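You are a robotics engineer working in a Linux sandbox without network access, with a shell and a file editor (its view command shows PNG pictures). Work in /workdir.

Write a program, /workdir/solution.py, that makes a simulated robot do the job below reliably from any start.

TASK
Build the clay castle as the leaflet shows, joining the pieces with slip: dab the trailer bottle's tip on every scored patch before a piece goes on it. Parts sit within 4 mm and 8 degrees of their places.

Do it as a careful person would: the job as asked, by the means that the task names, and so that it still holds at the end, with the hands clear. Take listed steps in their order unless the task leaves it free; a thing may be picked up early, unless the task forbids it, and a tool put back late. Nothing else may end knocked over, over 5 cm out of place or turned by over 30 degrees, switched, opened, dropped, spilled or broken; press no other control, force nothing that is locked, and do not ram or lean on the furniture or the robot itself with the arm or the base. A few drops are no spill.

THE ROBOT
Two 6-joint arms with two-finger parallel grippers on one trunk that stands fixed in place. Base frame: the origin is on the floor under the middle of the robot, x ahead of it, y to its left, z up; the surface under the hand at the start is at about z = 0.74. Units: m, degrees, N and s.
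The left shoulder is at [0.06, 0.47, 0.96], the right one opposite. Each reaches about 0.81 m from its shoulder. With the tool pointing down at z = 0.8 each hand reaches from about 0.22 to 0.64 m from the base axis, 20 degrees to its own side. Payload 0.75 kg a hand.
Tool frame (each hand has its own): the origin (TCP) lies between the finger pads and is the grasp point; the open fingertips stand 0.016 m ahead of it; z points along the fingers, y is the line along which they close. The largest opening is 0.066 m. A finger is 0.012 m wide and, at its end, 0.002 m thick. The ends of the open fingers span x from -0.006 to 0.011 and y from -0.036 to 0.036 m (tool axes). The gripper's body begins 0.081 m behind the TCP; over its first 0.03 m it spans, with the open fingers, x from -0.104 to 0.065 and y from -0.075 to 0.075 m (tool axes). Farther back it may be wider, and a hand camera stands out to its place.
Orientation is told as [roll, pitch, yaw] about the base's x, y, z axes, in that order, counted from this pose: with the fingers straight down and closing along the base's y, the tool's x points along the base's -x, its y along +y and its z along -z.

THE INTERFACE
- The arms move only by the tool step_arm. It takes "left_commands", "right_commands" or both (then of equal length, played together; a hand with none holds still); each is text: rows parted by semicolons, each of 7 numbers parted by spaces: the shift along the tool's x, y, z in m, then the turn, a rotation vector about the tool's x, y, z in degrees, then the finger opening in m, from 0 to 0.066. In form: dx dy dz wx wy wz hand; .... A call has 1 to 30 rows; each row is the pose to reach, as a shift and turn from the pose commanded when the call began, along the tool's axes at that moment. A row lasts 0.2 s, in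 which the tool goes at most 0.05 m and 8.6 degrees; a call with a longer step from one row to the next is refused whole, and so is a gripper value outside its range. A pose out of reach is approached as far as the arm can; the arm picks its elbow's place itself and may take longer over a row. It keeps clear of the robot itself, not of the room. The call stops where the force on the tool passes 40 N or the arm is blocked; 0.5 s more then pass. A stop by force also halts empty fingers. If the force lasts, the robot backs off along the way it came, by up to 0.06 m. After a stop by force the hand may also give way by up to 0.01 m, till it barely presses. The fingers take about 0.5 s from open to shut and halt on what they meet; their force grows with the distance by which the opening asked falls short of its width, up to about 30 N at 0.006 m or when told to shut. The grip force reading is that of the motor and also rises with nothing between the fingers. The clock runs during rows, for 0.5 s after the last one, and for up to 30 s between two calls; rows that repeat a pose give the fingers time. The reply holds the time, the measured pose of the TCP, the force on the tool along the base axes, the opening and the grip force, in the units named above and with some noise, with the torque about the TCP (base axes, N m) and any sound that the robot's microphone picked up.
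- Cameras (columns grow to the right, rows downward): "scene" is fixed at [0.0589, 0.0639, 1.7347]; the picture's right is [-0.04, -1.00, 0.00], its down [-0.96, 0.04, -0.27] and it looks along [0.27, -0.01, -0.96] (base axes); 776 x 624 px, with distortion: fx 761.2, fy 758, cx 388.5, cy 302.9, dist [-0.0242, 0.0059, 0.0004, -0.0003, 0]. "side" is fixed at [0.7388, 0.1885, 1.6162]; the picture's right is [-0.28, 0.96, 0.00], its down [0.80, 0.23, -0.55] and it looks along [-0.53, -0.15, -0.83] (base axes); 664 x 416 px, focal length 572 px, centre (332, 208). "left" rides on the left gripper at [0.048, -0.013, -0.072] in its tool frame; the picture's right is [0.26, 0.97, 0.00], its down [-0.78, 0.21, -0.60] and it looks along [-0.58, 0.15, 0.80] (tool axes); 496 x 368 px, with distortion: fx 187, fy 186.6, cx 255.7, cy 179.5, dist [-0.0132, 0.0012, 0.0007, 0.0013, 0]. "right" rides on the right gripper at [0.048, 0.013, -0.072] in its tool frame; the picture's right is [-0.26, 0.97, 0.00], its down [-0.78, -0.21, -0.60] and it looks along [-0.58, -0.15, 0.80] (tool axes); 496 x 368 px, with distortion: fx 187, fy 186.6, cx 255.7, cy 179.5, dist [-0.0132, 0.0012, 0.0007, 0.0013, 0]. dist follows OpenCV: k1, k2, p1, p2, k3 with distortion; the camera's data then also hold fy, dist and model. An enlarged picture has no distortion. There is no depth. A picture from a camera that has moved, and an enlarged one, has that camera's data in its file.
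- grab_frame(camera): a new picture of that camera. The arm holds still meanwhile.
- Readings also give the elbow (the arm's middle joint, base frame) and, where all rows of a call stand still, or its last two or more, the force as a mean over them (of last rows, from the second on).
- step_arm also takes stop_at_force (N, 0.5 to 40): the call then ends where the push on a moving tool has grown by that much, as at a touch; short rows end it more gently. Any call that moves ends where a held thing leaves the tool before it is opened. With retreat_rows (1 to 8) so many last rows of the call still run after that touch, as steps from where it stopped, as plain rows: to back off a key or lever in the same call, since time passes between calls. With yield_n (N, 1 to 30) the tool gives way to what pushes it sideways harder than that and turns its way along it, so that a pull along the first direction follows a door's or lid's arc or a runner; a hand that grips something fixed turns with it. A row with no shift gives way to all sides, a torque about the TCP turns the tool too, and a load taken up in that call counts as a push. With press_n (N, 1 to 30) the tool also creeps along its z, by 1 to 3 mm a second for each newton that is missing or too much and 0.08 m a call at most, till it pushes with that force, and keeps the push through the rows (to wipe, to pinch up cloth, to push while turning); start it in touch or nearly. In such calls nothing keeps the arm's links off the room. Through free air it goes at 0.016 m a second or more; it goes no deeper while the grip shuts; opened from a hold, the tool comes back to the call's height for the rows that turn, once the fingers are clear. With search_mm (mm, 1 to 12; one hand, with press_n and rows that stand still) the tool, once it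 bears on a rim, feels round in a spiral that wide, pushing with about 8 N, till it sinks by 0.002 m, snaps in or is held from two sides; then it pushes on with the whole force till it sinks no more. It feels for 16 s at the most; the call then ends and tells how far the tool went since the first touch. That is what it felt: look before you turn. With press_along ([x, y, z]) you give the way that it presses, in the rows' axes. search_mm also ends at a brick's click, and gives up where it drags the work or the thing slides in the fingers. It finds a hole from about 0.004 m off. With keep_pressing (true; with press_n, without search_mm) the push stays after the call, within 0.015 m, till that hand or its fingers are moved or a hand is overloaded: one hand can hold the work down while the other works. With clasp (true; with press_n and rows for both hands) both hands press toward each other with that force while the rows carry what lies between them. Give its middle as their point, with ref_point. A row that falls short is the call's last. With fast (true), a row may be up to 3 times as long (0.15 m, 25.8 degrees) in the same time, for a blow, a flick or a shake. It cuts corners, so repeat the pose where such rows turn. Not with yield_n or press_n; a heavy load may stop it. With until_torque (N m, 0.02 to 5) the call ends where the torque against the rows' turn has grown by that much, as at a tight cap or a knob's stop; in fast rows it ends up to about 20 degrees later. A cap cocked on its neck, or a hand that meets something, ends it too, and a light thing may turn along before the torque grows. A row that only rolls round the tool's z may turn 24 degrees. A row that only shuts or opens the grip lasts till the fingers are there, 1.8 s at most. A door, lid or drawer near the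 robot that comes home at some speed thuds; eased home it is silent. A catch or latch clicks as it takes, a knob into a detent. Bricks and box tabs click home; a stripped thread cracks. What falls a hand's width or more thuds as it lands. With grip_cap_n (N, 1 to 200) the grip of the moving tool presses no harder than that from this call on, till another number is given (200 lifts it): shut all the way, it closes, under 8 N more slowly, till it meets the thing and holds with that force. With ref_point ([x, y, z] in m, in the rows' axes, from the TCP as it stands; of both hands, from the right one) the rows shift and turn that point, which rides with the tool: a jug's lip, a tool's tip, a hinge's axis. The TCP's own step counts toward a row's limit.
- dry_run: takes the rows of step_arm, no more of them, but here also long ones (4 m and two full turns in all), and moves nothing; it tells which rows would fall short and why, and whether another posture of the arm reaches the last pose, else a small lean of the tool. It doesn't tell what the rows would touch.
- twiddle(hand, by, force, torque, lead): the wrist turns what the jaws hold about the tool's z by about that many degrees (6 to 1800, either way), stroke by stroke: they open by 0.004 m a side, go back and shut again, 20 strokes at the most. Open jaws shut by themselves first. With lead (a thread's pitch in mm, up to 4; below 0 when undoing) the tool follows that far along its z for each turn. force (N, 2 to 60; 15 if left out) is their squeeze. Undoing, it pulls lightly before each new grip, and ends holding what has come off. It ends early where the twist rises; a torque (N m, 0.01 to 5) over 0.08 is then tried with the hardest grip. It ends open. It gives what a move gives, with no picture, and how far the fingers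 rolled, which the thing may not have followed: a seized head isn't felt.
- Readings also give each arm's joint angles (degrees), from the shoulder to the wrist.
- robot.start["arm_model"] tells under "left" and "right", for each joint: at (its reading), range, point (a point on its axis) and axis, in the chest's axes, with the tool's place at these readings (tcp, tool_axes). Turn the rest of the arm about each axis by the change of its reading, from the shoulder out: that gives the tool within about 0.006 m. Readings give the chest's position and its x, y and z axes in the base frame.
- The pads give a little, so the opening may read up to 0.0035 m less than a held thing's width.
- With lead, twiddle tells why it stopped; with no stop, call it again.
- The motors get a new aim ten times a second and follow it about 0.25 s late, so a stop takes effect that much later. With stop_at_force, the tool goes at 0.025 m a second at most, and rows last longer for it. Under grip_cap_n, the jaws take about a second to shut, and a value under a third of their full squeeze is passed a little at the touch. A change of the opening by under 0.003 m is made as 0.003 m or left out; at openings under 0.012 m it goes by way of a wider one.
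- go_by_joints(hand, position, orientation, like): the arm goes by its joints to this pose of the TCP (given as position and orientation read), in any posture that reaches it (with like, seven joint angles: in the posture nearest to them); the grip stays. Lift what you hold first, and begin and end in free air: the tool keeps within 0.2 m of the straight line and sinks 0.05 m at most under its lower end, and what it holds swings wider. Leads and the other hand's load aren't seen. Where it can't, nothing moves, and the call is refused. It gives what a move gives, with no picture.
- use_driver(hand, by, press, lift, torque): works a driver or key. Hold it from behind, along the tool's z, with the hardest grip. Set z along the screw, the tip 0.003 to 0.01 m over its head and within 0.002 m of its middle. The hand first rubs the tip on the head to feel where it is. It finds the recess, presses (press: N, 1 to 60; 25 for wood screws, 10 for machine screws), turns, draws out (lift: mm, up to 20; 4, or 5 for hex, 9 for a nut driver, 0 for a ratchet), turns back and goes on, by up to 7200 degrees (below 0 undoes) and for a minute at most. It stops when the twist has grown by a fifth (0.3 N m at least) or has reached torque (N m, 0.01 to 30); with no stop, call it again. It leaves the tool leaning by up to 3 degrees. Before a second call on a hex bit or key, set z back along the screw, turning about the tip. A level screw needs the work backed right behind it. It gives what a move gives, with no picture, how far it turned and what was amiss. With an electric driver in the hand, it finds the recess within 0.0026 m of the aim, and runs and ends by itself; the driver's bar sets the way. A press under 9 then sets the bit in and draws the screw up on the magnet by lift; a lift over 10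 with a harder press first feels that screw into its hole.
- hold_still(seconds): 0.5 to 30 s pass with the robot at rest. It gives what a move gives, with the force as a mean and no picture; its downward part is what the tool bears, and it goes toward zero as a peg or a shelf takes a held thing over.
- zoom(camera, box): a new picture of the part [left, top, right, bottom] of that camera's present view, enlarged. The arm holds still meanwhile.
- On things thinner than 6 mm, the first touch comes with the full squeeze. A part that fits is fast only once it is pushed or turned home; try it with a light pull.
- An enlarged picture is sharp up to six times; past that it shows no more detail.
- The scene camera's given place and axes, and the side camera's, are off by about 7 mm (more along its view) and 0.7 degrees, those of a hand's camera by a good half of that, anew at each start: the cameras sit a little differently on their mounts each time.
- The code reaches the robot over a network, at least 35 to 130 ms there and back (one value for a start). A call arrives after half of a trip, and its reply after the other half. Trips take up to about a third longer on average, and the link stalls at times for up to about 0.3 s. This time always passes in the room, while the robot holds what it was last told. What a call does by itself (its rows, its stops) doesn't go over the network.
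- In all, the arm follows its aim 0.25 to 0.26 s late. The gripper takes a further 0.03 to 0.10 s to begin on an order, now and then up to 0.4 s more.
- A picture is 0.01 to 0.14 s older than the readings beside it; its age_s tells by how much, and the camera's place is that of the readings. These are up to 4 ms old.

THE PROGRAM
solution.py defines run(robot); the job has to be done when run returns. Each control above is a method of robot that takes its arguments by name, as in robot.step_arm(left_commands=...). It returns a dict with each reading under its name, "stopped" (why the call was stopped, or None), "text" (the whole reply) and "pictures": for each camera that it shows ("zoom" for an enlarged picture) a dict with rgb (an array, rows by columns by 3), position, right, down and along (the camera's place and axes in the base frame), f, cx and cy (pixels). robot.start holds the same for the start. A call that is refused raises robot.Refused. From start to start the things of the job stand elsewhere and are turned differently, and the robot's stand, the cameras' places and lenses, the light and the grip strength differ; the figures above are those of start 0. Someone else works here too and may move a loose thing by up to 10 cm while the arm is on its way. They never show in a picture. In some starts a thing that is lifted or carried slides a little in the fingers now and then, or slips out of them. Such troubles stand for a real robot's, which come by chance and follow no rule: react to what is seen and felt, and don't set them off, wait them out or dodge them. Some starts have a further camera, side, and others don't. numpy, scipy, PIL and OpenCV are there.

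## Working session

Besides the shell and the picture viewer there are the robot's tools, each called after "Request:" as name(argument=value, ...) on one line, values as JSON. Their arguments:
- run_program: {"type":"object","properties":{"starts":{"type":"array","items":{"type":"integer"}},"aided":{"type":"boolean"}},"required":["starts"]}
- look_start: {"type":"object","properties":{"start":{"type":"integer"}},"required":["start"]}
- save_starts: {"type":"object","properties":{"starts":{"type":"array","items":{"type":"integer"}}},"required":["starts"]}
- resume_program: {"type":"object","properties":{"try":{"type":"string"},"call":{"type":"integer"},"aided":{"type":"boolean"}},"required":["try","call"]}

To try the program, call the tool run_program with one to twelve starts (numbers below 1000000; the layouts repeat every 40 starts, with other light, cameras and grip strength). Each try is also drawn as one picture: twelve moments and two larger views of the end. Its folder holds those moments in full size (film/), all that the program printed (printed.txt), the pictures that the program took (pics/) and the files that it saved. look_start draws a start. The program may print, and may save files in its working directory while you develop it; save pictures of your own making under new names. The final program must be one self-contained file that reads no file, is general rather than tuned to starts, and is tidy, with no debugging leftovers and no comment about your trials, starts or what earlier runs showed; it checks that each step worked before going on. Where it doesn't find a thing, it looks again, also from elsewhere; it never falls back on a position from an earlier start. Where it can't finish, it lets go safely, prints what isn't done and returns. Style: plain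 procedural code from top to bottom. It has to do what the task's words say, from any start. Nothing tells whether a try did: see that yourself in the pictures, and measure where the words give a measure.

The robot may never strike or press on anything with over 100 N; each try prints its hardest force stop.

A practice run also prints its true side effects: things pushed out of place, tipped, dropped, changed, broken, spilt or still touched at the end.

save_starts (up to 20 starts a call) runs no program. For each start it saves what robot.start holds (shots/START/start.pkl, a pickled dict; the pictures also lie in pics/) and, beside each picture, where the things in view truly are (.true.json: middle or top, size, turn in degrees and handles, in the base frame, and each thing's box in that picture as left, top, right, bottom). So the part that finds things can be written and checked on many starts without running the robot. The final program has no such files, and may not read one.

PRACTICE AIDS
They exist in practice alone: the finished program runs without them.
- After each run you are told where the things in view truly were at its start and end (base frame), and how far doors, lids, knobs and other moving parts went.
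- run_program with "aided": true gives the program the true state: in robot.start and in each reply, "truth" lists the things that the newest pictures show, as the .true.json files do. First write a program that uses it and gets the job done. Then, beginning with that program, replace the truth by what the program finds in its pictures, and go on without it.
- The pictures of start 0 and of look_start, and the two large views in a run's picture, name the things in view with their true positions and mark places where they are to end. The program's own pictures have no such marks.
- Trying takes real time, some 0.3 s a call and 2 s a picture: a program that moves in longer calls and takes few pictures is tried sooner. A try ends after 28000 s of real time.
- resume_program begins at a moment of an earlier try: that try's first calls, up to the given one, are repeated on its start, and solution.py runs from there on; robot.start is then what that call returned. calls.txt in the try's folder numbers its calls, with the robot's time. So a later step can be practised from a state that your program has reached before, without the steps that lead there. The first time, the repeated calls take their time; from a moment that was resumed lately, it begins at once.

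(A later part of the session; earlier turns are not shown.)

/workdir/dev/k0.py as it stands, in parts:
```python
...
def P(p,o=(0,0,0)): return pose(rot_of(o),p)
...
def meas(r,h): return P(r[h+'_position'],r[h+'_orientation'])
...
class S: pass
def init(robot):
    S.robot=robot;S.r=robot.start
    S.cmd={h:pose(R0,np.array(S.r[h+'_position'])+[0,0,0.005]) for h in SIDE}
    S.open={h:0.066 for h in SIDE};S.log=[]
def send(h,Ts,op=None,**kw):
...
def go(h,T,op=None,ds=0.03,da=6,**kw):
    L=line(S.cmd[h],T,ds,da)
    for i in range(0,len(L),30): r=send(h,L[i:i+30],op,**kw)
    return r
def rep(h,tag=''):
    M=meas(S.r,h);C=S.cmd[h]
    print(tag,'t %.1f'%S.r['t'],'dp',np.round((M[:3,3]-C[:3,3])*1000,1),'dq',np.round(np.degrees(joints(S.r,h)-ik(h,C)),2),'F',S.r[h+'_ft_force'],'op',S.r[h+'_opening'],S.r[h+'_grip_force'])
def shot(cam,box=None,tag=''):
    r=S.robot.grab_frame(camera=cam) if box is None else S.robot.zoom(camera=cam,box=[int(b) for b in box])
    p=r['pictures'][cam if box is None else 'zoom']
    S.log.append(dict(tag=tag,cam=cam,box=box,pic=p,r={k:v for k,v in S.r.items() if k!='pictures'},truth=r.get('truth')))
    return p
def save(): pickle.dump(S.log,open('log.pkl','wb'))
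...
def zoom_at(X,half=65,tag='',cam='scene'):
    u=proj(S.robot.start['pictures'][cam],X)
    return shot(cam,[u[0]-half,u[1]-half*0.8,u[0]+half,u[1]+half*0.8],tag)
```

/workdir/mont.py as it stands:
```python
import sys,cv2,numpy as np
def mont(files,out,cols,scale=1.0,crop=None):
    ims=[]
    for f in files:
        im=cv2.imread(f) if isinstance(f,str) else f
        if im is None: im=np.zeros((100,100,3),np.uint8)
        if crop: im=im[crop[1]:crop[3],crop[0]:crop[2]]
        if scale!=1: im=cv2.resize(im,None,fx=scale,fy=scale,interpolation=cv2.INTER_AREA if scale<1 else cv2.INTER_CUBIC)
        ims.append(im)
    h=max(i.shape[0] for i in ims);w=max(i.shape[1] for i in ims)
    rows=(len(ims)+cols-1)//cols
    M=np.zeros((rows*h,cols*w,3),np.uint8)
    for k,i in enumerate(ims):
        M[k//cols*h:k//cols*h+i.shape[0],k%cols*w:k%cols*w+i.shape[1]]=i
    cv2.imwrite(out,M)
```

Request:
run_program(starts=[3])

```text
start 3: the program crashed; ended at 49 s after 54 calls; force stops 0; side effects: none; picture: runs/005_start3/film.png
truly, at the start (base frame, m): castle floor middle [0.476, -0.177, 0.753], turned -90.0 degrees; gate wall middle [0.432, 0.013, 0.776], turned -90.0 degrees; window wall middle [0.504, -0.002, 0.776], turned -90.0 degrees; short wall middle [0.446, 0.134, 0.776], turned 51.0 degrees; round tower middle [0.32, -0.008, 0.783], turned -97.0 degrees; cone roof middle [0.311, -0.145, 0.769], turned -2.0 degrees; short wall middle [0.38, -0.18, 0.776], turned 119.0 degrees; round tower middle [0.342, 0.087, 0.783], turned 176.0 degrees; cone roof middle [0.33, -0.47, 0.769], turned 34.0 degrees; battlement roof middle [0.338, -0.293, 0.758], turned 90.0 degrees; square turret middle [0.53, -0.31, 0.762], turned -64.0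 degrees; pyramid spire middle [0.433, -0.38, 0.765], turned 15.0 degrees; slip trailer bottle middle [0.451, -0.462, 0.829], turned -90.0 degrees; trailer stand middle [0.451, -0.462, 0.786], turned -90.0 degrees; clay pieces board middle [0.422, -0.177, 0.744], turned -90.0 degrees; castle leaflet middle [0.672, -0.19, 0.873], turned -90.0 degrees
truly, at the end (base frame, m): castle floor middle [0.476, -0.177, 0.753], turned -90.0 degrees; gate wall middle [0.432, 0.013, 0.776], turned -90.0 degrees; window wall middle [0.504, -0.002, 0.776], turned -90.0 degrees; short wall middle [0.446, 0.134, 0.776], turned 51.0 degrees; round tower middle [0.32, -0.008, 0.783], turned -97.0 degrees; cone roof middle [0.311, -0.145, 0.769], turned -2.0 degrees; short wall middle [0.38, -0.18, 0.776], turned 119.0 degrees; round tower middle [0.342, 0.087, 0.783], turned 176.0 degrees; cone roof middle [0.33, -0.47, 0.769], turned 34.0 degrees; battlement roof middle [0.338, -0.293, 0.758], turned 90.0 degrees; square turret middle [0.53, -0.31, 0.762], turned -64.0 degrees; pyramid spire middle [0.433, -0.38, 0.765], turned 15.0 degrees; clay pieces board middle [0.422, -0.177, 0.744], turned -90.0 degrees; castle leaflet middle [0.672, -0.19, 0.873], turned -90.0 degrees; slip trailer bottle middle [0.451, -0.462, 0.829], turned -90.0 degrees; trailer stand middle [0.451, -0.462, 0.786], turned -90.0 degrees
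 -1.7] op 0.0659 0.1
ax2 +1 t 36.8 dp [ -1.2  -3.8 -13.6] dq [-0.23  1.69 -0.2   0.    0.7  -0.53] F [-2.2, -2.3, -2.0] op 0.0659 0.1
ax2 -1 t 37.6 dp [ -0.9  -3.5 -12. ] dq [-0.23  1.6  -0.35  0.    0.84 -0.53] F [0.3, 0.0, -0.7] op 0.0659 0.1
ax2 -1 t 38.4 dp [ -0.1  -3.1 -10.3] dq [-0.23  1.51 -0.49  0.    0.88 -0.53] F [0.2, 0.4, -1.2] op 0.0659 0.0
ax2 -1 t 39.2 dp [ 0.5 -2.3 -8.8] dq [-0.23  1.42 -0.64  0.    0.82 -0.53] F [1.4, 1.6, -0.8] op 0.0659 0.0
ax2 -1 t 40.1 dp [ 1.  -1.9 -7.8] dq [-0.23  1.33 -0.68  0.    0.65 -0.53] F [3.5, 2.3, 0.3] op 0.0659 0.1
ax2 -1 t 40.9 dp [ 1.6 -1.7 -6.4] dq [-0.23  1.24 -0.82  0.    0.79 -0.53] F [2.3, 1.9, 1.0] op 0.0659 0.1
ax2 -1 t 41.7 dp [ 1.1 -1.9 -6.3] dq [-0.23  1.14 -0.66  0.    0.72 -0.53] F [2.9, 3.0, 0.9] op 0.0659 0.1
ax2 -1 t 42.5 dp [ 0.9 -1.9 -5.6] dq [-0.23  1.05 -0.7   0.    0.75 -0.53] F [2.4, 1.2, 1.2] op 0.0659 0.0
ax2 -1 t 43.4 dp [ 1.  -1.9 -4.5] dq [-0.23  0.95 -0.74  0.    0.89 -0.53] F [1.3, 1.0, 1.1] op 0.0659 0.0
ax2 +1 t 44.2 dp [ 0.6 -2.2 -6.7] dq [-0.23  1.05 -0.5   0.    0.65 -0.53] F [3.5, 1.9, 1.4] op 0.0659 0.1
ax2 +1 t 45.0 dp [ 0.1 -2.5 -8.3] dq [-0.23  1.14 -0.36  0.    0.62 -0.53] F [-0.2, -0.9, 0.0] op 0.0659 0.0
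ax2 +1 t 45.9 dp [-0.7 -2.8 -9.6] dq [-0.23  1.24 -0.22  0.    0.49 -0.53] F [-1.4, -1.5, -0.1] op 0.0659 0.0
ax2 +1 t 46.7 dp [ -1.2  -3.1 -11. ] dq [-0.23  1.33 -0.08  0.    0.45 -0.53] F [-0.3, -1.1, -1.0] op 0.0659 0.0
real 24.64415740966797
from 1 t 48.7 dp [ -5.8  -4.3 -21.6] dq [-0.03  2.13  0.72  0.1   0.25 -0.23] F [0.3, 1.0, -2.2] op 0.0659 0.1
Traceback (most recent call last):
  File "solution.py", line 89, in run
    send(h,[fk(h,q+np.radians(amp)*a) for a in (1,1,-.8,-.8,.6,.6,-.45,-.45,.3,.3,-.15,-.15,0)]);rep(h,'dither %.1f'%amp)
    ~~~~^^^^^^^^^^^^^^^^^^^^^^^^^^^^^^^^^^^^^^^^^^^^^^^^^^^^^^^^^^^^^^^^^^^^^^^^^^^^^^^^^^^^^^^^
  File "solution.py", line 46, in send
    S.r=S.robot.step_arm(**{h+'_commands':';'.join(rows)},**kw)
        ~~~~~~~~~~~~~~~~^^^^^^^^^^^^^^^^^^^^^^^^^^^^^^^^^^^^^^^
Refused: row 3 steps farther than a row can; nothing moved
```

```bash
cd /workdir; cat runs/005*/printed.txt; ls runs/005*/ runs/005*/pics
```

```text
start t 0.0 dp [ 0.  0. -5.] dq [-0.1   0.86 -0.09  0.1   0.23 -0.3 ] F [-0.2, -0.1, -0.1] op 0.0659 0.0
start t 0.0 dp [ 0.  0. -5.] dq [ 0.03  1.2  -1.04  0.1   1.24 -0.37] F [1.1, -1.1, 0.8] op 0.0659 0.0
 t 3.6 dp [ 2.3 -0.8  1.7] dq [ 0.13  1.06 -1.09  0.2   1.03 -0.07] F [3.6, 0.2, 2.0] op 0.0659 0.1
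arr t 5.7 dp [-3.4 -3.  -7.5] dq [-0.03  0.63  0.42  0.    0.45 -0.43] F [-5.6, -3.6, 0.3] op 0.0659 0.0
wait t 6.9 dp [-2.7 -2.5 -7.3] dq [-0.03  0.73  0.22  0.    0.45 -0.43] F [-6.2, -4.8, -0.1] op 0.0659 0.1
ax0 +1 t 7.7 dp [-2.9 -1.5 -7. ] dq [ 0.07  0.8   0.12  0.    0.59 -0.33] F [-6.5, -5.3, -0.8] op 0.0659 0.0
ax0 +1 t 8.6 dp [-3.9 -0.9 -6.3] dq [ 0.18  0.56  0.22  0.    0.52 -0.22] F [-5.6, -4.1, -0.5] op 0.0659 0.1
ax0 +1 t 9.4 dp [-4.6 -0.6 -7.2] dq [ 0.28  0.62  0.32  0.    0.45 -0.12] F [-5.6, -3.9, 0.1] op 0.0659 0.0
ax0 +1 t 10.2 dp [-4.4 -0.1 -7.5] dq [ 0.28  0.69  0.23  0.    0.48 -0.02] F [-7.1, -4.5, -1.0] op 0.0659 0.1
ax0 -1 t 11.0 dp [-2.6  0.  -7.5] dq [ 0.18  1.02 -0.18  0.    0.65 -0.12] F [-2.7, -2.4, 1.0] op 0.0659 0.0
ax0 -1 t 11.9 dp [-0.7  0.1 -7.7] dq [ 0.08  1.26 -0.58  0.    0.62 -0.22] F [3.4, 2.8, 0.9] op 0.0659 0.0
ax0 -1 t 12.7 dp [ 0.4 -0.2 -8.2] dq [-0.03  1.5  -0.88  0.    0.79 -0.33] F [3.4, 2.9, 0.9] op 0.0659 0.0
ax0 -1 t 13.5 dp [ 1.2 -0.7 -9.9] dq [-0.13  1.73 -0.98  0.    0.75 -0.43] F [4.7, 4.1, 1.4] op 0.0659 0.1
ax0 -1 t 14.4 dp [  0.8  -2.1 -12.2] dq [-0.24  1.96 -0.88  0.    0.81 -0.54] F [5.6, 3.1, -1.1] op 0.0659 0.1
ax0 -1 t 15.2 dp [ -0.2  -3.1 -14.8] dq [-0.25  2.09 -0.57  0.    0.78 -0.55] F [6.9, 5.5, -0.9] op 0.0659 0.1
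ax0 -1 t 16.1 dp [  0.2  -2.5 -15. ] dq [-0.25  2.23 -0.76  0.    0.74 -0.45] F [6.5, 3.8, -0.6] op 0.0659 0.1
ax0 -1 t 17.0 dp [  0.2  -2.4 -14.8] dq [-0.26  2.15 -0.75  0.    0.79 -0.46] F [7.4, 5.1, -1.5] op 0.0659 0.1
ax0 +1 t 17.8 dp [ -1.5  -2.5 -14.7] dq [-0.15  1.93 -0.36  0.    0.64 -0.35] F [3.8, 1.7, -2.3] op 0.0659 0.0
ax0 +1 t 18.7 dp [ -3.4  -2.7 -14.2] dq [-0.05  1.69  0.03  0.    0.68 -0.25] F [-1.5, -1.4, -2.3] op 0.0659 0.1
ax0 +1 t 19.5 dp [ -3.   -1.7 -11.8] dq [ 0.06  1.46 -0.08  0.    0.71 -0.14] F [-3.6, -3.7, -1.9] op 0.0659 0.1
ax0 +1 t 20.3 dp [ -4.5  -1.1 -11.1] dq [ 0.17  1.23  0.12  0.    0.65 -0.03] F [-3.4, -2.6, -2.3] op 0.0659 0.1
ax1 +1 t 21.1 dp [-3.2 -2.2 -9.7] dq [ 0.02  1.06  0.22  0.    0.53 -0.18] F [-4.7, -2.7, -1.0] op 0.0659 0.1
ax1 +1 t 22.0 dp [-2.9 -3.2 -8.6] dq [-0.12  0.88  0.21  0.    0.61 -0.32] F [-6.0, -4.2, -0.8] op 0.0659 0.0
ax1 +1 t 22.8 dp [-1.5 -3.8 -7.1] dq [-0.26  0.7   0.22  0.    0.48 -0.46] F [-5.6, -4.7, -0.8] op 0.0659 0.1
ax1 +1 t 23.6 dp [-0.6 -4.6 -6.6] dq [-0.4   0.73  0.12  0.    0.56 -0.6 ] F [-6.2, -5.4, -0.1] op 0.0659 0.0
ax1 -1 t 24.5 dp [-0.6 -3.  -6.6] dq [-0.26  0.9  -0.28  0.    0.68 -0.46] F [-4.1, -3.7, 0.6] op 0.0659 0.0
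ax1 -1 t 25.3 dp [-0.4 -1.4 -6.6] dq [-0.12  1.08 -0.59  0.    0.81 -0.32] F [-0.2, 0.3, 0.5] op 0.0659 0.1
ax1 -1 t 26.1 dp [-0.6  0.  -7.8] dq [ 0.02  1.36 -0.68  0.    0.73 -0.18] F [3.5, 3.3, 1.5] op 0.0659 0.0
ax1 -1 t 27.0 dp [-0.7  1.4 -7.9] dq [ 0.17  1.43 -0.98  0.    0.85 -0.03] F [2.7, 2.2, 0.9] op 0.0659 0.0
ax1 -1 t 27.8 dp [-1.7  2.2 -9.8] dq [ 0.31  1.6  -0.88  0.    0.77  0.11] F [4.2, 3.7, 0.1] op 0.0659 0.0
ax1 -1 t 28.6 dp [ -2.1   1.7 -11.9] dq [ 0.35  1.78 -0.77  0.    0.69  0.15] F [4.7, 4.1, 0.3] op 0.0659 0.1
ax1 -1 t 29.4 dp [ -1.1   1.6 -12. ] dq [ 0.19  1.95 -0.96  0.    0.81 -0.01] F [6.0, 4.3, -0.1] op 0.0659 0.1
ax1 -1 t 30.2 dp [ -2.    0.9 -14.1] dq [ 0.24  2.12 -0.75  0.    0.83  0.04] F [5.6, 4.9, -0.5] op 0.0659 0.1
ax1 +1 t 31.1 dp [ -2.1  -0.7 -14.1] dq [ 0.09  1.95 -0.46  0.    0.61 -0.11] F [5.4, 4.3, 0.2] op 0.0659 0.1
ax1 +1 t 31.9 dp [ -2.2  -2.3 -14. ] dq [-0.05  1.78 -0.17  0.    0.59 -0.25] F [-0.3, 0.9, -1.6] op 0.0659 0.0
ax1 +1 t 32.7 dp [ -2.2  -3.8 -13.9] dq [-0.19  1.6   0.12  0.    0.47 -0.39] F [0.9, -0.2, -1.2] op 0.0659 0.0
ax1 +1 t 33.5 dp [ -1.4  -4.7 -12.6] dq [-0.33  1.43  0.12  0.    0.55 -0.53] F [-3.5, -2.0, -1.9] op 0.0659 0.1
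ax2 +1 t 34.3 dp [ -2.1  -5.  -13.5] dq [-0.33  1.52  0.16  0.    0.52 -0.53] F [-1.8, -2.1, -2.2] op 0.0659 0.1
ax2 +1 t 35.1 dp [ -1.3  -4.4 -13.5] dq [-0.33  1.61  0.11  0.    0.48 -0.53] F [-2.4, -2.8, -1.8] op 0.0659 0.1
ax2 +1 t 35.9 dp [ -1.6  -4.6 -14.7] dq [-0.33  1.6   0.15  0.    0.44 -0.53] F [-1.9, -1.9, -1.7] op 0.0659 0.1
ax2 +1 t 36.8 dp [ -1.2  -3.8 -13.6] dq [-0.23  1.69 -0.2   0.    0.7  -0.53] F [-2.2, -2.3, -2.0] op 0.0659 0.1
ax2 -1 t 37.6 dp [ -0.9  -3.5 -12. ] dq [-0.23  1.6  -0.35  0.    0.84 -0.53] F [0.3, 0.0, -0.7] op 0.0659 0.1
ax2 -1 t 38.4 dp [ -0.1  -3.1 -10.3] dq [-0.23  1.51 -0.49  0.    0.88 -0.53] F [0.2, 0.4, -1.2] op 0.0659 0.0
ax2 -1 t 39.2 dp [ 0.5 -2.3 -8.8] dq [-0.23  1.42 -0.64  0.    0.82 -0.53] F [1.4, 1.6, -0.8] op 0.0659 0.0
ax2 -1 t 40.1 dp [ 1.  -1.9 -7.8] dq [-0.23  1.33 -0.68  0.    0.65 -0.53] F [3.5, 2.3, 0.3] op 0.0659 0.1
ax2 -1 t 40.9 dp [ 1.6 -1.7 -6.4] dq [-0.23  1.24 -0.82  0.    0.79 -0.53] F [2.3, 1.9, 1.0] op 0.0659 0.1
ax2 -1 t 41.7 dp [ 1.1 -1.9 -6.3] dq [-0.23  1.14 -0.66  0.    0.72 -0.53] F [2.9, 3.0, 0.9] op 0.0659 0.1
ax2 -1 t 42.5 dp [ 0.9 -1.9 -5.6] dq [-0.23  1.05 -0.7   0.    0.75 -0.53] F [2.4, 1.2, 1.2] op 0.0659 0.0
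ax2 -1 t 43.4 dp [ 1.  -1.9 -4.5] dq [-0.23  0.95 -0.74  0.    0.89 -0.53] F [1.3, 1.0, 1.1] op 0.0659 0.0
ax2 +1 t 44.2 dp [ 0.6 -2.2 -6.7] dq [-0.23  1.05 -0.5   0.    0.65 -0.53] F [3.5, 1.9, 1.4] op 0.0659 0.1
ax2 +1 t 45.0 dp [ 0.1 -2.5 -8.3] dq [-0.23  1.14 -0.36  0.    0.62 -0.53] F [-0.2, -0.9, 0.0] op 0.0659 0.0
ax2 +1 t 45.9 dp [-0.7 -2.8 -9.6] dq [-0.23  1.24 -0.22  0.    0.49 -0.53] F [-1.4, -1.5, -0.1] op 0.0659 0.0
ax2 +1 t 46.7 dp [ -1.2  -3.1 -11. ] dq [-0.23  1.33 -0.08  0.    0.45 -0.53] F [-0.3, -1.1, -1.0] op 0.0659 0.0
real 24.64415740966797
from 1 t 48.7 dp [ -5.8  -4.3 -21.6] dq [-0.03  2.13  0.72  0.1   0.25 -0.23] F [0.3, 1.0, -2.2] op 0.0659 0.1
Traceback (most recent call last):
  File "solution.py", line 89, in run
    send(h,[fk(h,q+np.radians(amp)*a) for a in (1,1,-.8,-.8,.6,.6,-.45,-.45,.3,.3,-.15,-.15,0)]);rep(h,'dither %.1f'%amp)
    ~~~~^^^^^^^^^^^^^^^^^^^^^^^^^^^^^^^^^^^^^^^^^^^^^^^^^^^^^^^^^^^^^^^^^^^^^^^^^^^^^^^^^^^^^^^^
  File "solution.py", line 46, in send
    S.r=S.robot.step_arm(**{h+'_commands':';'.join(rows)},**kw)
        ~~~~~~~~~~~~~~~~^^^^^^^^^^^^^^^^^^^^^^^^^^^^^^^^^^^^^^^
Refused: row 3 steps farther than a row can; nothing moved
runs/005_start3/:
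calls.txt
film
film.png
pics
printed.txt
solution.py

runs/005_start3/pics:
000_left.json
000_left.png
000_right.json
000_right.png
000_scene.json
000_scene.png
000_side.json
000_side.png
```

```bash
cd /workdir; cat >> dev/k0.py <<'E'
def settle(h,T,n=2):
    go(h,T)
    for i in range(n):
        M=meas(S.r,h)
        C=S.cmd[h].copy();C[:3,3]+=T[:3,3]-M[:3,3];C[:3,:3]=T[:3,:3]@M[:3,:3].T@C[:3,:3]
        go(h,C)
def grip(h,op,**kw): return send(h,[S.cmd[h]],op,**kw)
def shift(h,d,**kw):
    C=S.cmd[h].copy();C[:3,3]+=d
    return go(h,C,**kw)
E
cat > dev/e2.py <<'E'
def run(robot):
    init(robot);t0=time.time()
    h='right'
    go('left',P([0.3,0.5,1.05]))
    settle(h,P([0.45,-0.18,0.88]),1);shot(h,tag='floor')
    settle(h,P([0.38,-0.36,0.85]),1);shot(h,tag='spire');shot(h,[190,60,330,170],'spirez')
    settle(h,P([0.38,-0.40,0.96]),0)
    settle(h,P([0.451,-0.462,0.95]),1);shot(h,tag='over bottle')
    settle(h,P([0.451,-0.462,0.875]),1);shot(h,tag='at bottle');rep(h)
    grip(h,0.0);rep(h,'gripped');shot(h,tag='gripped')
    shift(h,[0,0,0.12]);rep(h,'lifted');shot(h,tag='lifted')
    zoom_at([0.451,-0.462,0.86],90,'bottle')
    zoom_at([0.451,-0.462,0.90],70,'bottle',cam='side')
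    settle(h,P([0.482,-0.246,0.99]),0)
    settle(h,P([0.482,-0.246,0.895]),1);rep(h,'hover');shot(h,tag='hover')
    zoom_at([0.482,-0.246,0.78],70,'hover')
    zoom_at([0.482,-0.246,0.78],60,'hover',cam='side')
    for k in range(8):
        shift(h,[0,0,-0.005]);rep(h,'down');print(S.r['text'][-200:] if 'sound' in S.r['text'] else '',S.r[h+'_position'])
    shot(h,tag='down')
    zoom_at([0.482,-0.246,0.78],60,'down',cam='side')
    shift(h,[0,0,0.06]);shift(h,[0,-0.1,0.05])
    zoom_at([0.482,-0.21,0.76],70,'after')
    for k in range(4):
        for j in range(1+k): robot.hold_still(seconds=20)
        zoom_at([0.482,-0.21,0.76],70,'after')
        print('real',time.time()-t0)
    save()
E
cat dev/k0.py dev/e2.py > solution.py
```

```text
(no output)
```

Request:
run_program(starts=[3])

```text
start 3: the program ran to its end; ended at 240 s after 54 calls; force stops 0; side effects: slip trailer is still touched; picture: runs/006_start3/film.png
truly, at the start (base frame, m): castle floor middle [0.476, -0.177, 0.753], turned -90.0 degrees; gate wall middle [0.432, 0.013, 0.776], turned -90.0 degrees; window wall middle [0.504, -0.002, 0.776], turned -90.0 degrees; short wall middle [0.446, 0.134, 0.776], turned 51.0 degrees; round tower middle [0.32, -0.008, 0.783], turned -97.0 degrees; cone roof middle [0.311, -0.145, 0.769], turned -2.0 degrees; short wall middle [0.38, -0.18, 0.776], turned 119.0 degrees; round tower middle [0.342, 0.087, 0.783], turned 176.0 degrees; cone roof middle [0.33, -0.47, 0.769], turned 34.0 degrees; battlement roof middle [0.338, -0.293, 0.758], turned 90.0 degrees; square turret middle [0.53, -0.31, 0.762], turned -64.0 degrees; pyramid spire middle [0.433, -0.38, 0.765], turned 15.0 degrees; slip trailer bottle middle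 [0.451, -0.462, 0.829], turned -90.0 degrees; trailer stand middle [0.451, -0.462, 0.786], turned -90.0 degrees; clay pieces board middle [0.422, -0.177, 0.744], turned -90.0 degrees; castle leaflet middle [0.672, -0.19, 0.873], turned -90.0 degrees
truly, at the end (base frame, m): castle floor middle [0.476, -0.177, 0.753], turned -90.0 degrees; gate wall middle [0.432, 0.013, 0.776], turned -90.0 degrees; window wall middle [0.504, -0.002, 0.776], turned -90.0 degrees; short wall middle [0.446, 0.134, 0.776], turned 51.0 degrees; round tower middle [0.32, -0.008, 0.783], turned -97.0 degrees; cone roof middle [0.311, -0.145, 0.769], turned -2.0 degrees; short wall middle [0.38, -0.18, 0.776], turned 119.0 degrees; round tower middle [0.342, 0.087, 0.783], turned 176.0 degrees; cone roof middle [0.33, -0.47, 0.769], turned 34.0 degrees; battlement roof middle [0.338, -0.293, 0.758], turned 90.0 degrees; square turret middle [0.53, -0.31, 0.762], turned -64.0 degrees; pyramid spire middle [0.433, -0.38, 0.765], turned 15.0 degrees; slip trailer bottle middle [0.482, -0.348, 0.921], turned -92.0 degrees; trailer stand middle [0.446, -0.462, 0.786], turned -90.0 degrees; castle leaflet middle [0.672, -0.19, 0.873], turned -90.0 degrees; clay pieces board middle [0.422, -0.177, 0.744], turned -90.0 degrees
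 t 15.8 dp [ 2.2  1.5 -8.5] dq [ 0.27  1.91 -0.97 -0.01  0.46 -0.17] F [5.0, 1.2, -0.8] op 0.0659 0.0
gripped t 17.4 dp [ 1.1  1.7 -8.3] dq [ 0.17  1.81 -0.87  0.09  0.46 -0.27] F [3.1, 0.7, 0.7] op 0.037 23.7
lifted t 18.9 dp [ -2.3   1.4 -15.5] dq [ 0.17  1.93  0.56  0.01  0.21 -0.31] F [0.6, 0.3, -4.4] op 0.037 24.3
hover t 23.8 dp [-1.3  1.7 -8.5] dq [ 0.3   1.34 -0.6  -0.08  0.5  -0.05] F [0.7, 0.5, 0.0] op 0.037 24.4
down t 25.0 dp [-0.4  2.  -5. ] dq [ 0.3   1.01 -0.75 -0.08  0.68 -0.04] F [0.6, 0.7, 1.4] op 0.037 23.4
 [0.4816, -0.2448, 0.8886]
down t 25.9 dp [-0.8  1.8 -3.4] dq [ 0.3   0.76 -0.68 -0.08  0.66 -0.04] F [-0.1, -0.7, 0.1] op 0.037 24.1
 [0.4812, -0.245, 0.8852]
down t 26.7 dp [-0.1  2.3 -3.4] dq [ 0.3   0.9  -0.89 -0.08  0.83 -0.04] F [-0.1, 0.7, 1.3] op 0.037 24.1
 [0.4819, -0.2445, 0.8802]
down t 27.5 dp [-0.2  1.9 -2.8] dq [ 0.3   0.83 -0.79 -0.08  0.8  -0.04] F [0.1, 1.8, 0.9] op 0.037 24.5
 [0.4818, -0.2449, 0.8758]
down t 28.3 dp [-0.8  1.5 -3.2] dq [ 0.3   0.75 -0.67 -0.08  0.66 -0.03] F [0.1, 1.4, 1.4] op 0.037 24.1
 [0.4812, -0.2453, 0.8704]
down t 29.1 dp [-0.4  1.6 -2.7] dq [ 0.2   0.75 -0.73 -0.08  0.72 -0.23] F [0.7, 0.6, 2.8] op 0.037 24.1
 [0.4816, -0.2452, 0.8659]
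down t 29.9 dp [2.  1.5 2. ] dq [ 0.1   0.35 -1.08 -0.08  0.87 -0.23] F [1.2, 1.2, 9.7] op 0.037 24.1
 [0.484, -0.2453, 0.8656]
down t 30.8 dp [4.3 1.6 6.9] dq [-0.   -0.06 -1.31 -0.09  0.91 -0.33] F [2.4, 0.9, 12.9] op 0.037 23.7
 [0.4863, -0.2452, 0.8655]
real 42.98565220832825
real 71.5280659198761
real 115.32685875892639
real 178.24884843826294
```

```bash
cd /workdir; cat > show.py <<'E'
import sys,glob
from mont import *
d=sorted(glob.glob('runs/%03d_*'%int(sys.argv[1])))[0]
f=sorted(x for x in glob.glob(d+'/pics/*.png') if not x.split('/')[-1].startswith('000_'))
sel=f if len(sys.argv)<3 or sys.argv[2]=='all' else eval('[f[i] for i in %s]'%sys.argv[2])
ims=[]
W=int(sys.argv[4]) if len(sys.argv)>4 else 496
for x in sel:
    im=cv2.imread(x);s=W/im.shape[1];im=cv2.resize(im,None,fx=s,fy=s,interpolation=cv2.INTER_AREA if s<1 else cv2.INTER_CUBIC)
    cv2.putText(im,'%d %s'%(f.index(x),x.split('/')[-1][:-4]),(4,14),0,0.45,(0,255,255),1);ims.append(im)
mont(ims,'/tmp/a.png',int(sys.argv[3]) if len(sys.argv)>3 else 4);print(len(f))
E
python3 show.py 6; head -c 1500 runs/006*/printed.txt
```

```text
19
 t 15.8 dp [ 2.2  1.5 -8.5] dq [ 0.27  1.91 -0.97 -0.01  0.46 -0.17] F [5.0, 1.2, -0.8] op 0.0659 0.0
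gripped t 17.4 dp [ 1.1  1.7 -8.3] dq [ 0.17  1.81 -0.87  0.09  0.46 -0.27] F [3.1, 0.7, 0.7] op 0.037 23.7
lifted t 18.9 dp [ -2.3   1.4 -15.5] dq [ 0.17  1.93  0.56  0.01  0.21 -0.31] F [0.6, 0.3, -4.4] op 0.037 24.3
hover t 23.8 dp [-1.3  1.7 -8.5] dq [ 0.3   1.34 -0.6  -0.08  0.5  -0.05] F [0.7, 0.5, 0.0] op 0.037 24.4
down t 25.0 dp [-0.4  2.  -5. ] dq [ 0.3   1.01 -0.75 -0.08  0.68 -0.04] F [0.6, 0.7, 1.4] op 0.037 23.4
 [0.4816, -0.2448, 0.8886]
down t 25.9 dp [-0.8  1.8 -3.4] dq [ 0.3   0.76 -0.68 -0.08  0.66 -0.04] F [-0.1, -0.7, 0.1] op 0.037 24.1
 [0.4812, -0.245, 0.8852]
down t 26.7 dp [-0.1  2.3 -3.4] dq [ 0.3   0.9  -0.89 -0.08  0.83 -0.04] F [-0.1, 0.7, 1.3] op 0.037 24.1
 [0.4819, -0.2445, 0.8802]
down t 27.5 dp [-0.2  1.9 -2.8] dq [ 0.3   0.83 -0.79 -0.08  0.8  -0.04] F [0.1, 1.8, 0.9] op 0.037 24.5
 [0.4818, -0.2449, 0.8758]
down t 28.3 dp [-0.8  1.5 -3.2] dq [ 0.3   0.75 -0.67 -0.08  0.66 -0.03] F [0.1, 1.4, 1.4] op 0.037 24.1
 [0.4812, -0.2453, 0.8704]
down t 29.1 dp [-0.4  1.6 -2.7] dq [ 0.2   0.75 -0.73 -0.08  0.72 -0.23] F [0.7, 0.6, 2.8] op 0.037 24.1
 [0.4816, -0.2452, 0.8659]
down t 29.9 dp [2.  1.5 2. ] dq [ 0.1   0.35 -1.08 -0.08  0.87 -0.23] F [1.2, 1.2, 9.7] op 0.037 24.1
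 [0.484, -0.2453, 0.8656]
down t 30.8 dp [4.3 1.6 6.9] dq [-0.   -0.06 -1.31 -0.09  0.91 -0.33] F [2.4, 0.9, 12.9] op 0.037 23.7
 [0.4863, -0.2452, 0.8655]
real 42.9856522083282
```

View /tmp/a.png

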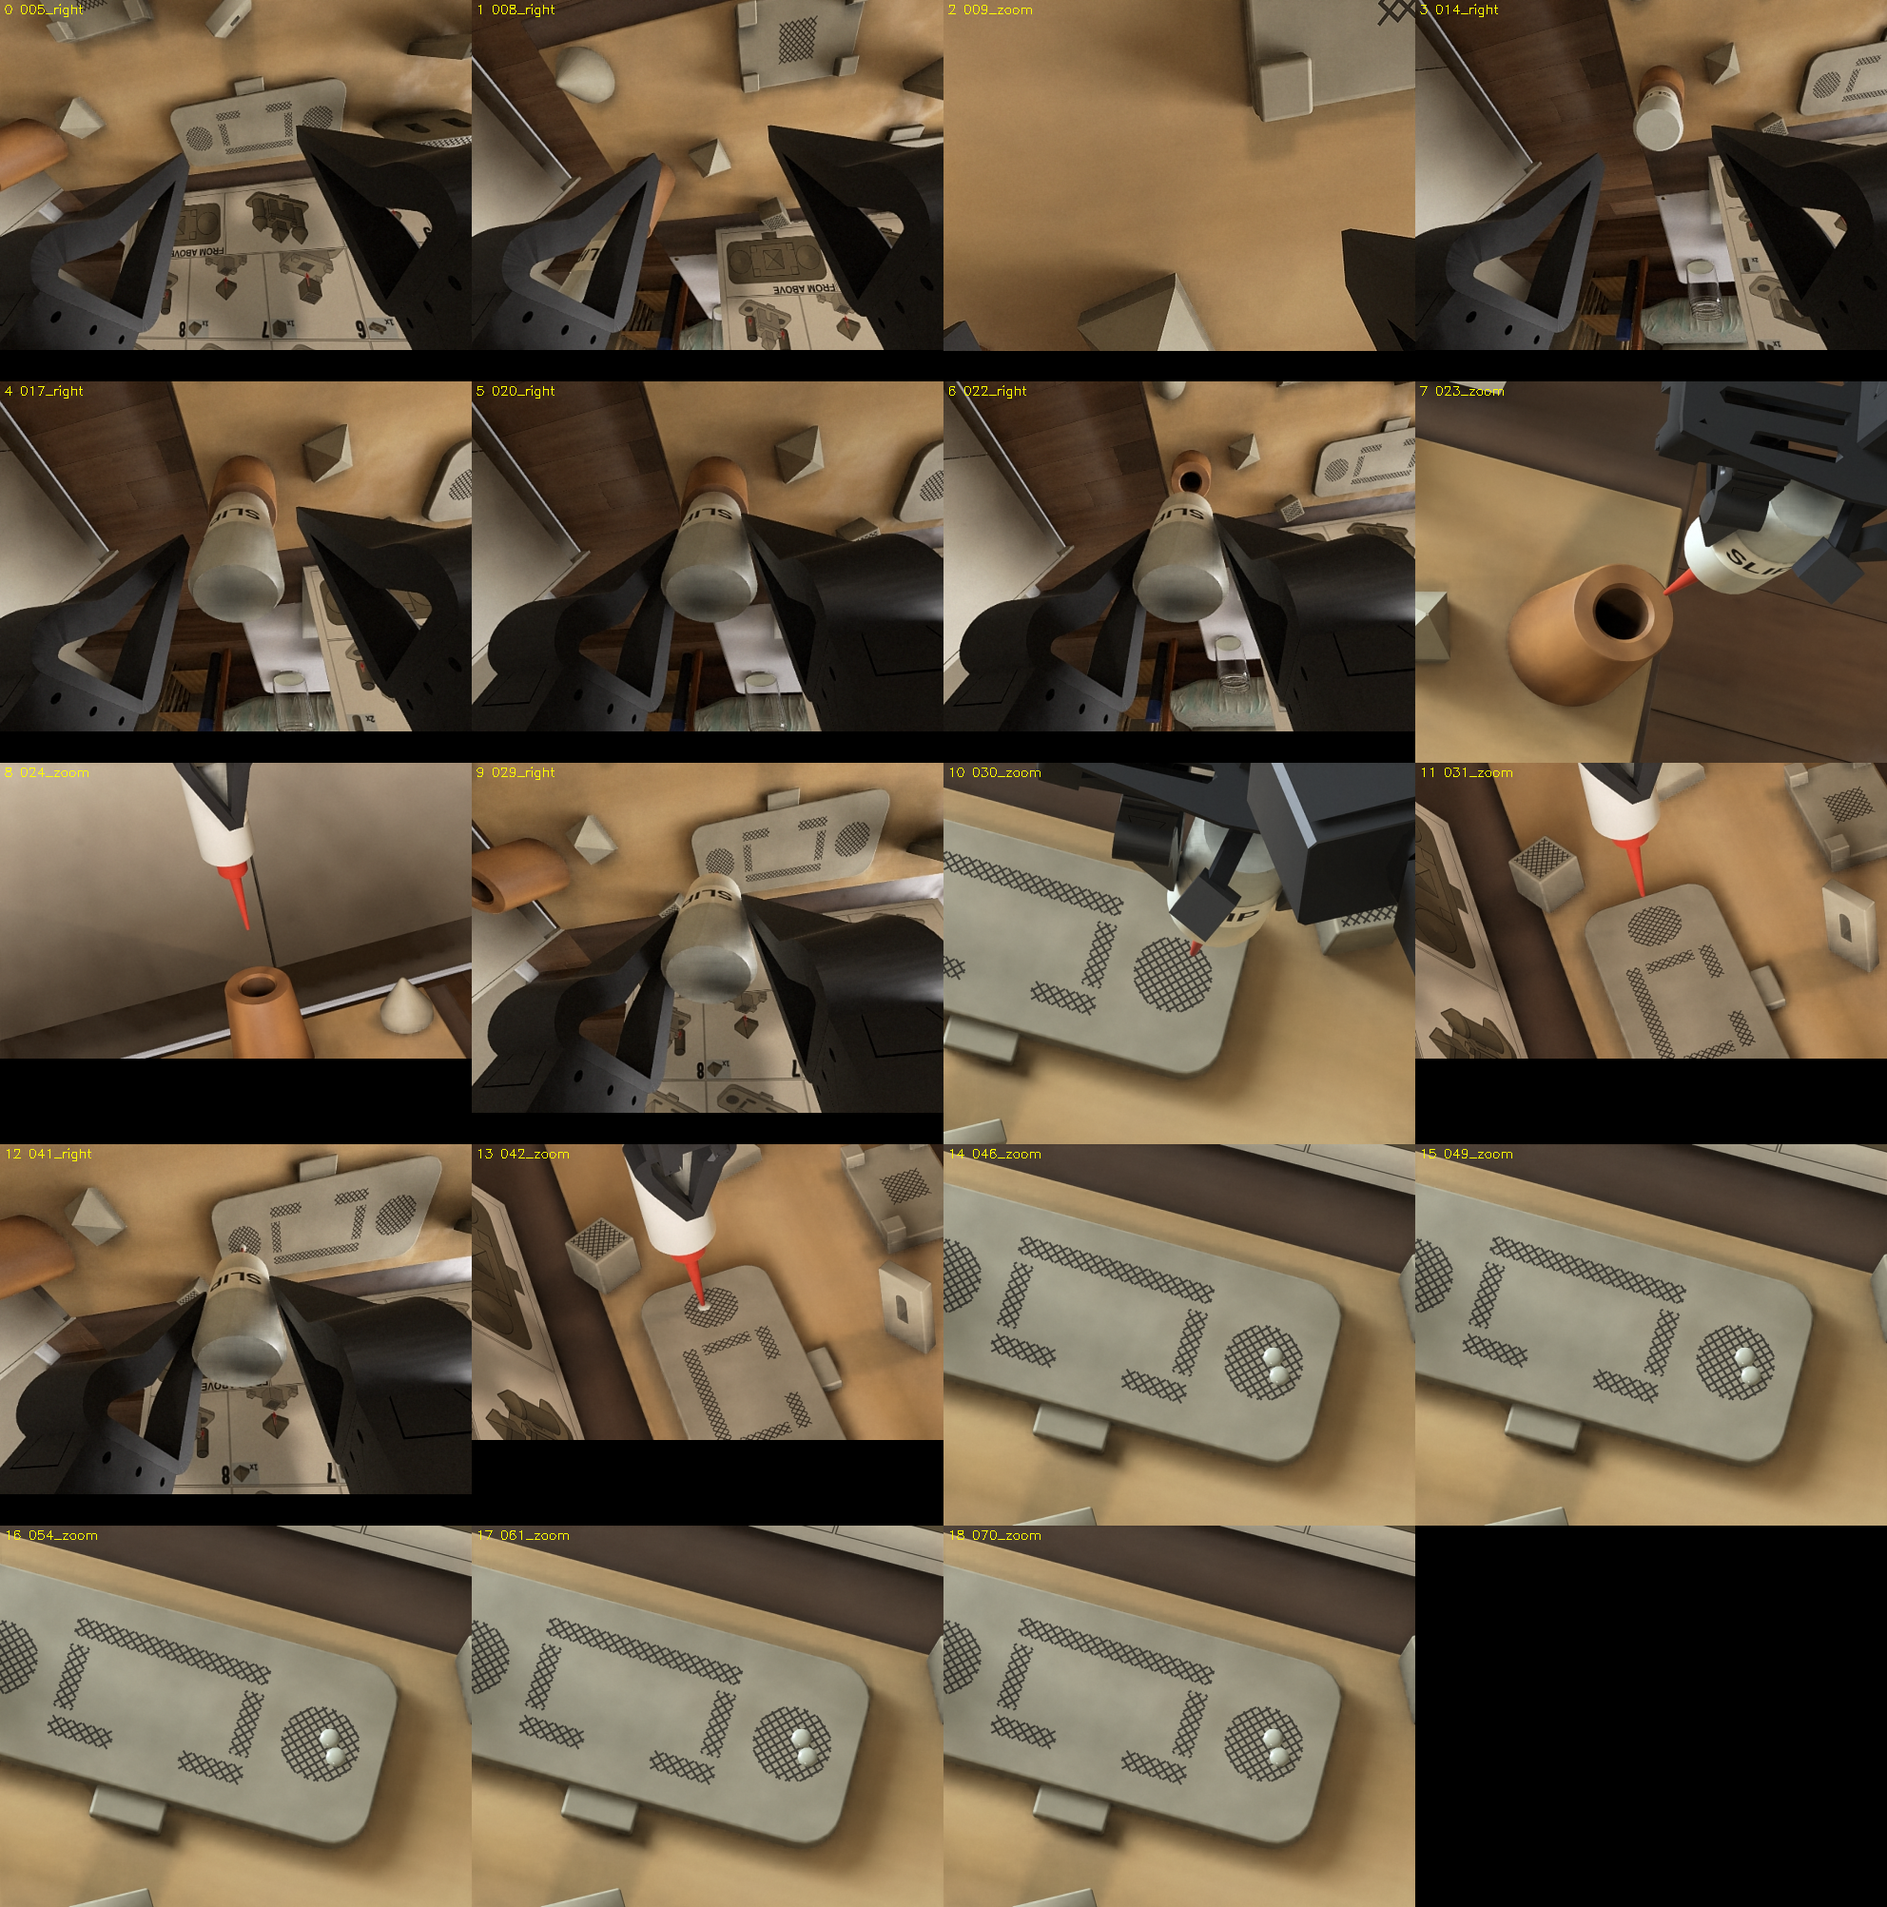

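```bash
cd /workdir; tail -3 runs/006*/calls.txt; cat > dev/e3.py <<'E'
def tr(names):
    r=S.robot.grab_frame(camera='side')
    print([(t['name'],t['centre'],t['yaw'],t['tilt']) for t in r['truth'] if any(n in t['name'] for n in names)])
def run(robot):
    init(robot);t0=time.time()
    h='right';S.open[h]=0
    S.cmd[h]=meas(S.r,h);S.cmd[h][2,3]+=0.012
    settle(h,P([0.446,-0.462,0.99]),1)
    settle(h,P([0.446,-0.462,0.94]),1);shot(h)
    settle(h,P([0.446,-0.462,0.878]),1);rep(h)
    grip(h,0.066);shift(h,[0,0,0.1])
    go(h,P([0.32,-0.008,0.92]));settle(h,P([0.32,-0.008,0.86]),1);shot(h)
    settle(h,P([0.32,-0.008,0.805]),1);shot(h)
    grip(h,0);rep(h,'grip');shift(h,[0,0,0.08]);shot(h)
    settle(h,P([0.482,-0.246,0.87]),0)
    settle(h,P([0.482,-0.246,0.825]),2);shot(h);tr(['tower','floor'])
    T=[t for t in S.robot.grab_frame(camera='side')['truth'] if 'tower' in t['name'] and t['centre'][1]<-0.15][0]
    M=meas(S.r,h);M[0,3]+=0.482-T['centre'][0];M[1,3]+=-0.246-T['centre'][1]
    settle(h,M,2);tr(['tower','floor'])
    for k in range(7):
        shift(h,[0,0,-0.004]);rep(h,'down')
    tr(['tower','floor']);shot(h)
    grip(h,0.066);robot.hold_still(seconds=3);tr(['tower','floor']);shot(h)
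    grip(h,0);shift(h,[0,0,0.035]);rep(h,'pull');tr(['tower','floor']);shot(h)
    save()
E
cat dev/k0.py dev/e3.py > solution.py
```

```text
52 219.7 s hold_still
53 240.3 s hold_still
54 240.5 s zoom
```

Request:
resume_program(try="runs/006_start3", call=70, aided=true)

```text
refused: call: 1 to 54 in that try
```

Request:
resume_program(try="runs/006_start3", call=54, aided=true)

```text
start 3: the program crashed; ended at 267 s after 26 calls; force stops 0; side effects: none; picture: runs/007_start3/film.png
truly, at the start (base frame, m): castle floor middle [0.476, -0.177, 0.753], turned -90.0 degrees; gate wall middle [0.432, 0.013, 0.776], turned -90.0 degrees; window wall middle [0.504, -0.002, 0.776], turned -90.0 degrees; short wall middle [0.446, 0.134, 0.776], turned 51.0 degrees; round tower middle [0.32, -0.008, 0.783], turned -97.0 degrees; cone roof middle [0.311, -0.145, 0.769], turned -2.0 degrees; short wall middle [0.38, -0.18, 0.776], turned 119.0 degrees; round tower middle [0.342, 0.087, 0.783], turned 176.0 degrees; cone roof middle [0.33, -0.47, 0.769], turned 34.0 degrees; battlement roof middle [0.338, -0.293, 0.758], turned 90.0 degrees; square turret middle [0.53, -0.31, 0.762], turned -64.0 degrees; pyramid spire middle [0.433, -0.38, 0.765], turned 15.0 degrees; slip trailer bottle middle [0.451, -0.462, 0.829], turned -90.0 degrees; trailer stand middle [0.451, -0.462, 0.786], turned -90.0 degrees; clay pieces board middle [0.422, -0.177, 0.744], turned -90.0 degrees; castle leaflet middle [0.672, -0.19, 0.873], turned -90.0 degrees
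truly, at the end (base frame, m): castle floor middle [0.476, -0.177, 0.753], turned -90.0 degrees; gate wall middle [0.432, 0.013, 0.776], turned -90.0 degrees; window wall middle [0.504, -0.002, 0.776], turned -90.0 degrees; short wall middle [0.446, 0.134, 0.776], turned 51.0 degrees; round tower middle [0.32, -0.016, 0.783], turned -98.0 degrees; cone roof middle [0.311, -0.145, 0.769], turned -2.0 degrees; short wall middle [0.38, -0.18, 0.776], turned 119.0 degrees; round tower middle [0.342, 0.087, 0.783], turned 176.0 degrees; cone roof middle [0.33, -0.47, 0.769], turned 34.0 degrees; battlement roof middle [0.338, -0.293, 0.758], turned 90.0 degrees; square turret middle [0.53, -0.31, 0.762], turned -64.0 degrees; pyramid spire middle [0.433, -0.38, 0.765], turned 15.0 degrees; clay pieces board middle [0.422, -0.177, 0.744], turned -90.0 degrees; castle leaflet middle [0.672, -0.19, 0.873], turned -90.0 degrees; trailer stand middle [0.447, -0.462, 0.786], turned -90.0 degrees; slip trailer bottle middle [0.446, -0.464, 0.829], turned -96.0 degrees
 t 247.1 dp [  4.3   0.  -14.1] dq [-0.21  1.68  0.49  0.54 -2.78 -0.13] F [4.6, -0.8, 0.8] op 0.0367 22.8
grip t 259.3 dp [  5.9  -3.9 -23.3] dq [-0.33  2.8  -0.5  -1.35 -1.2   0.54] F [3.6, 6.4, -0.7] op 0.0356 23.7
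STOP stopped in row 3 (right hand): the held thing left the tool; the commanded pose is now the measured one
[('castle floor', [0.476, -0.177, 0.753], -90.0, 0), ('round tower', [0.32, -0.016, 0.783], -98.0, 0), ('round tower', [0.342, 0.087, 0.783], 176.0, 0)]
Traceback (most recent call last):
  File "solution.py", line 100, in run
    T=[t for t in S.robot.grab_frame(camera='side')['truth'] if 'tower' in t['name'] and t['centre'][1]<-0.15][0]
      ~~~~~~~~~~~~~~~~~~~~~~~~~~~~~~~~~~~~~~~~~~~~~~~~~~~~~~~~~~~~~~~~~~~~~~~~~~~~~~~~~~~~~~~~~~~~~~~~~~~~~~~~^^^
IndexError: list index out of range
```

```bash
cd /workdir; ls runs; head -c 1500 runs/007*/printed.txt; python3 show.py 7 "range(-12,0)" 4 440
```

```text
003_start3
004_start3
005_start3
006_start3
007_start3
 t 247.1 dp [  4.3   0.  -14.1] dq [-0.21  1.68  0.49  0.54 -2.78 -0.13] F [4.6, -0.8, 0.8] op 0.0367 22.8
grip t 259.3 dp [  5.9  -3.9 -23.3] dq [-0.33  2.8  -0.5  -1.35 -1.2   0.54] F [3.6, 6.4, -0.7] op 0.0356 23.7
STOP stopped in row 3 (right hand): the held thing left the tool; the commanded pose is now the measured one
[('castle floor', [0.476, -0.177, 0.753], -90.0, 0), ('round tower', [0.32, -0.016, 0.783], -98.0, 0), ('round tower', [0.342, 0.087, 0.783], 176.0, 0)]
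Traceback (most recent call last):
  File "solution.py", line 100, in run
    T=[t for t in S.robot.grab_frame(camera='side')['truth'] if 'tower' in t['name'] and t['centre'][1]<-0.15][0]
      ~~~~~~~~~~~~~~~~~~~~~~~~~~~~~~~~~~~~~~~~~~~~~~~~~~~~~~~~~~~~~~~~~~~~~~~~~~~~~~~~~~~~~~~~~~~~~~~~~~~~~~~~^^^
IndexError: list index out of rangeTraceback (most recent call last):
  File "/workdir/show.py", line 5, in <module>
    sel=f if len(sys.argv)<3 or sys.argv[2]=='all' else eval('[f[i] for i in %s]'%sys.argv[2])
                                                        ~~~~^^^^^^^^^^^^^^^^^^^^^^^^^^^^^^^^^^
  File "<string>", line 1, in <module>
IndexError: list index out of range
```

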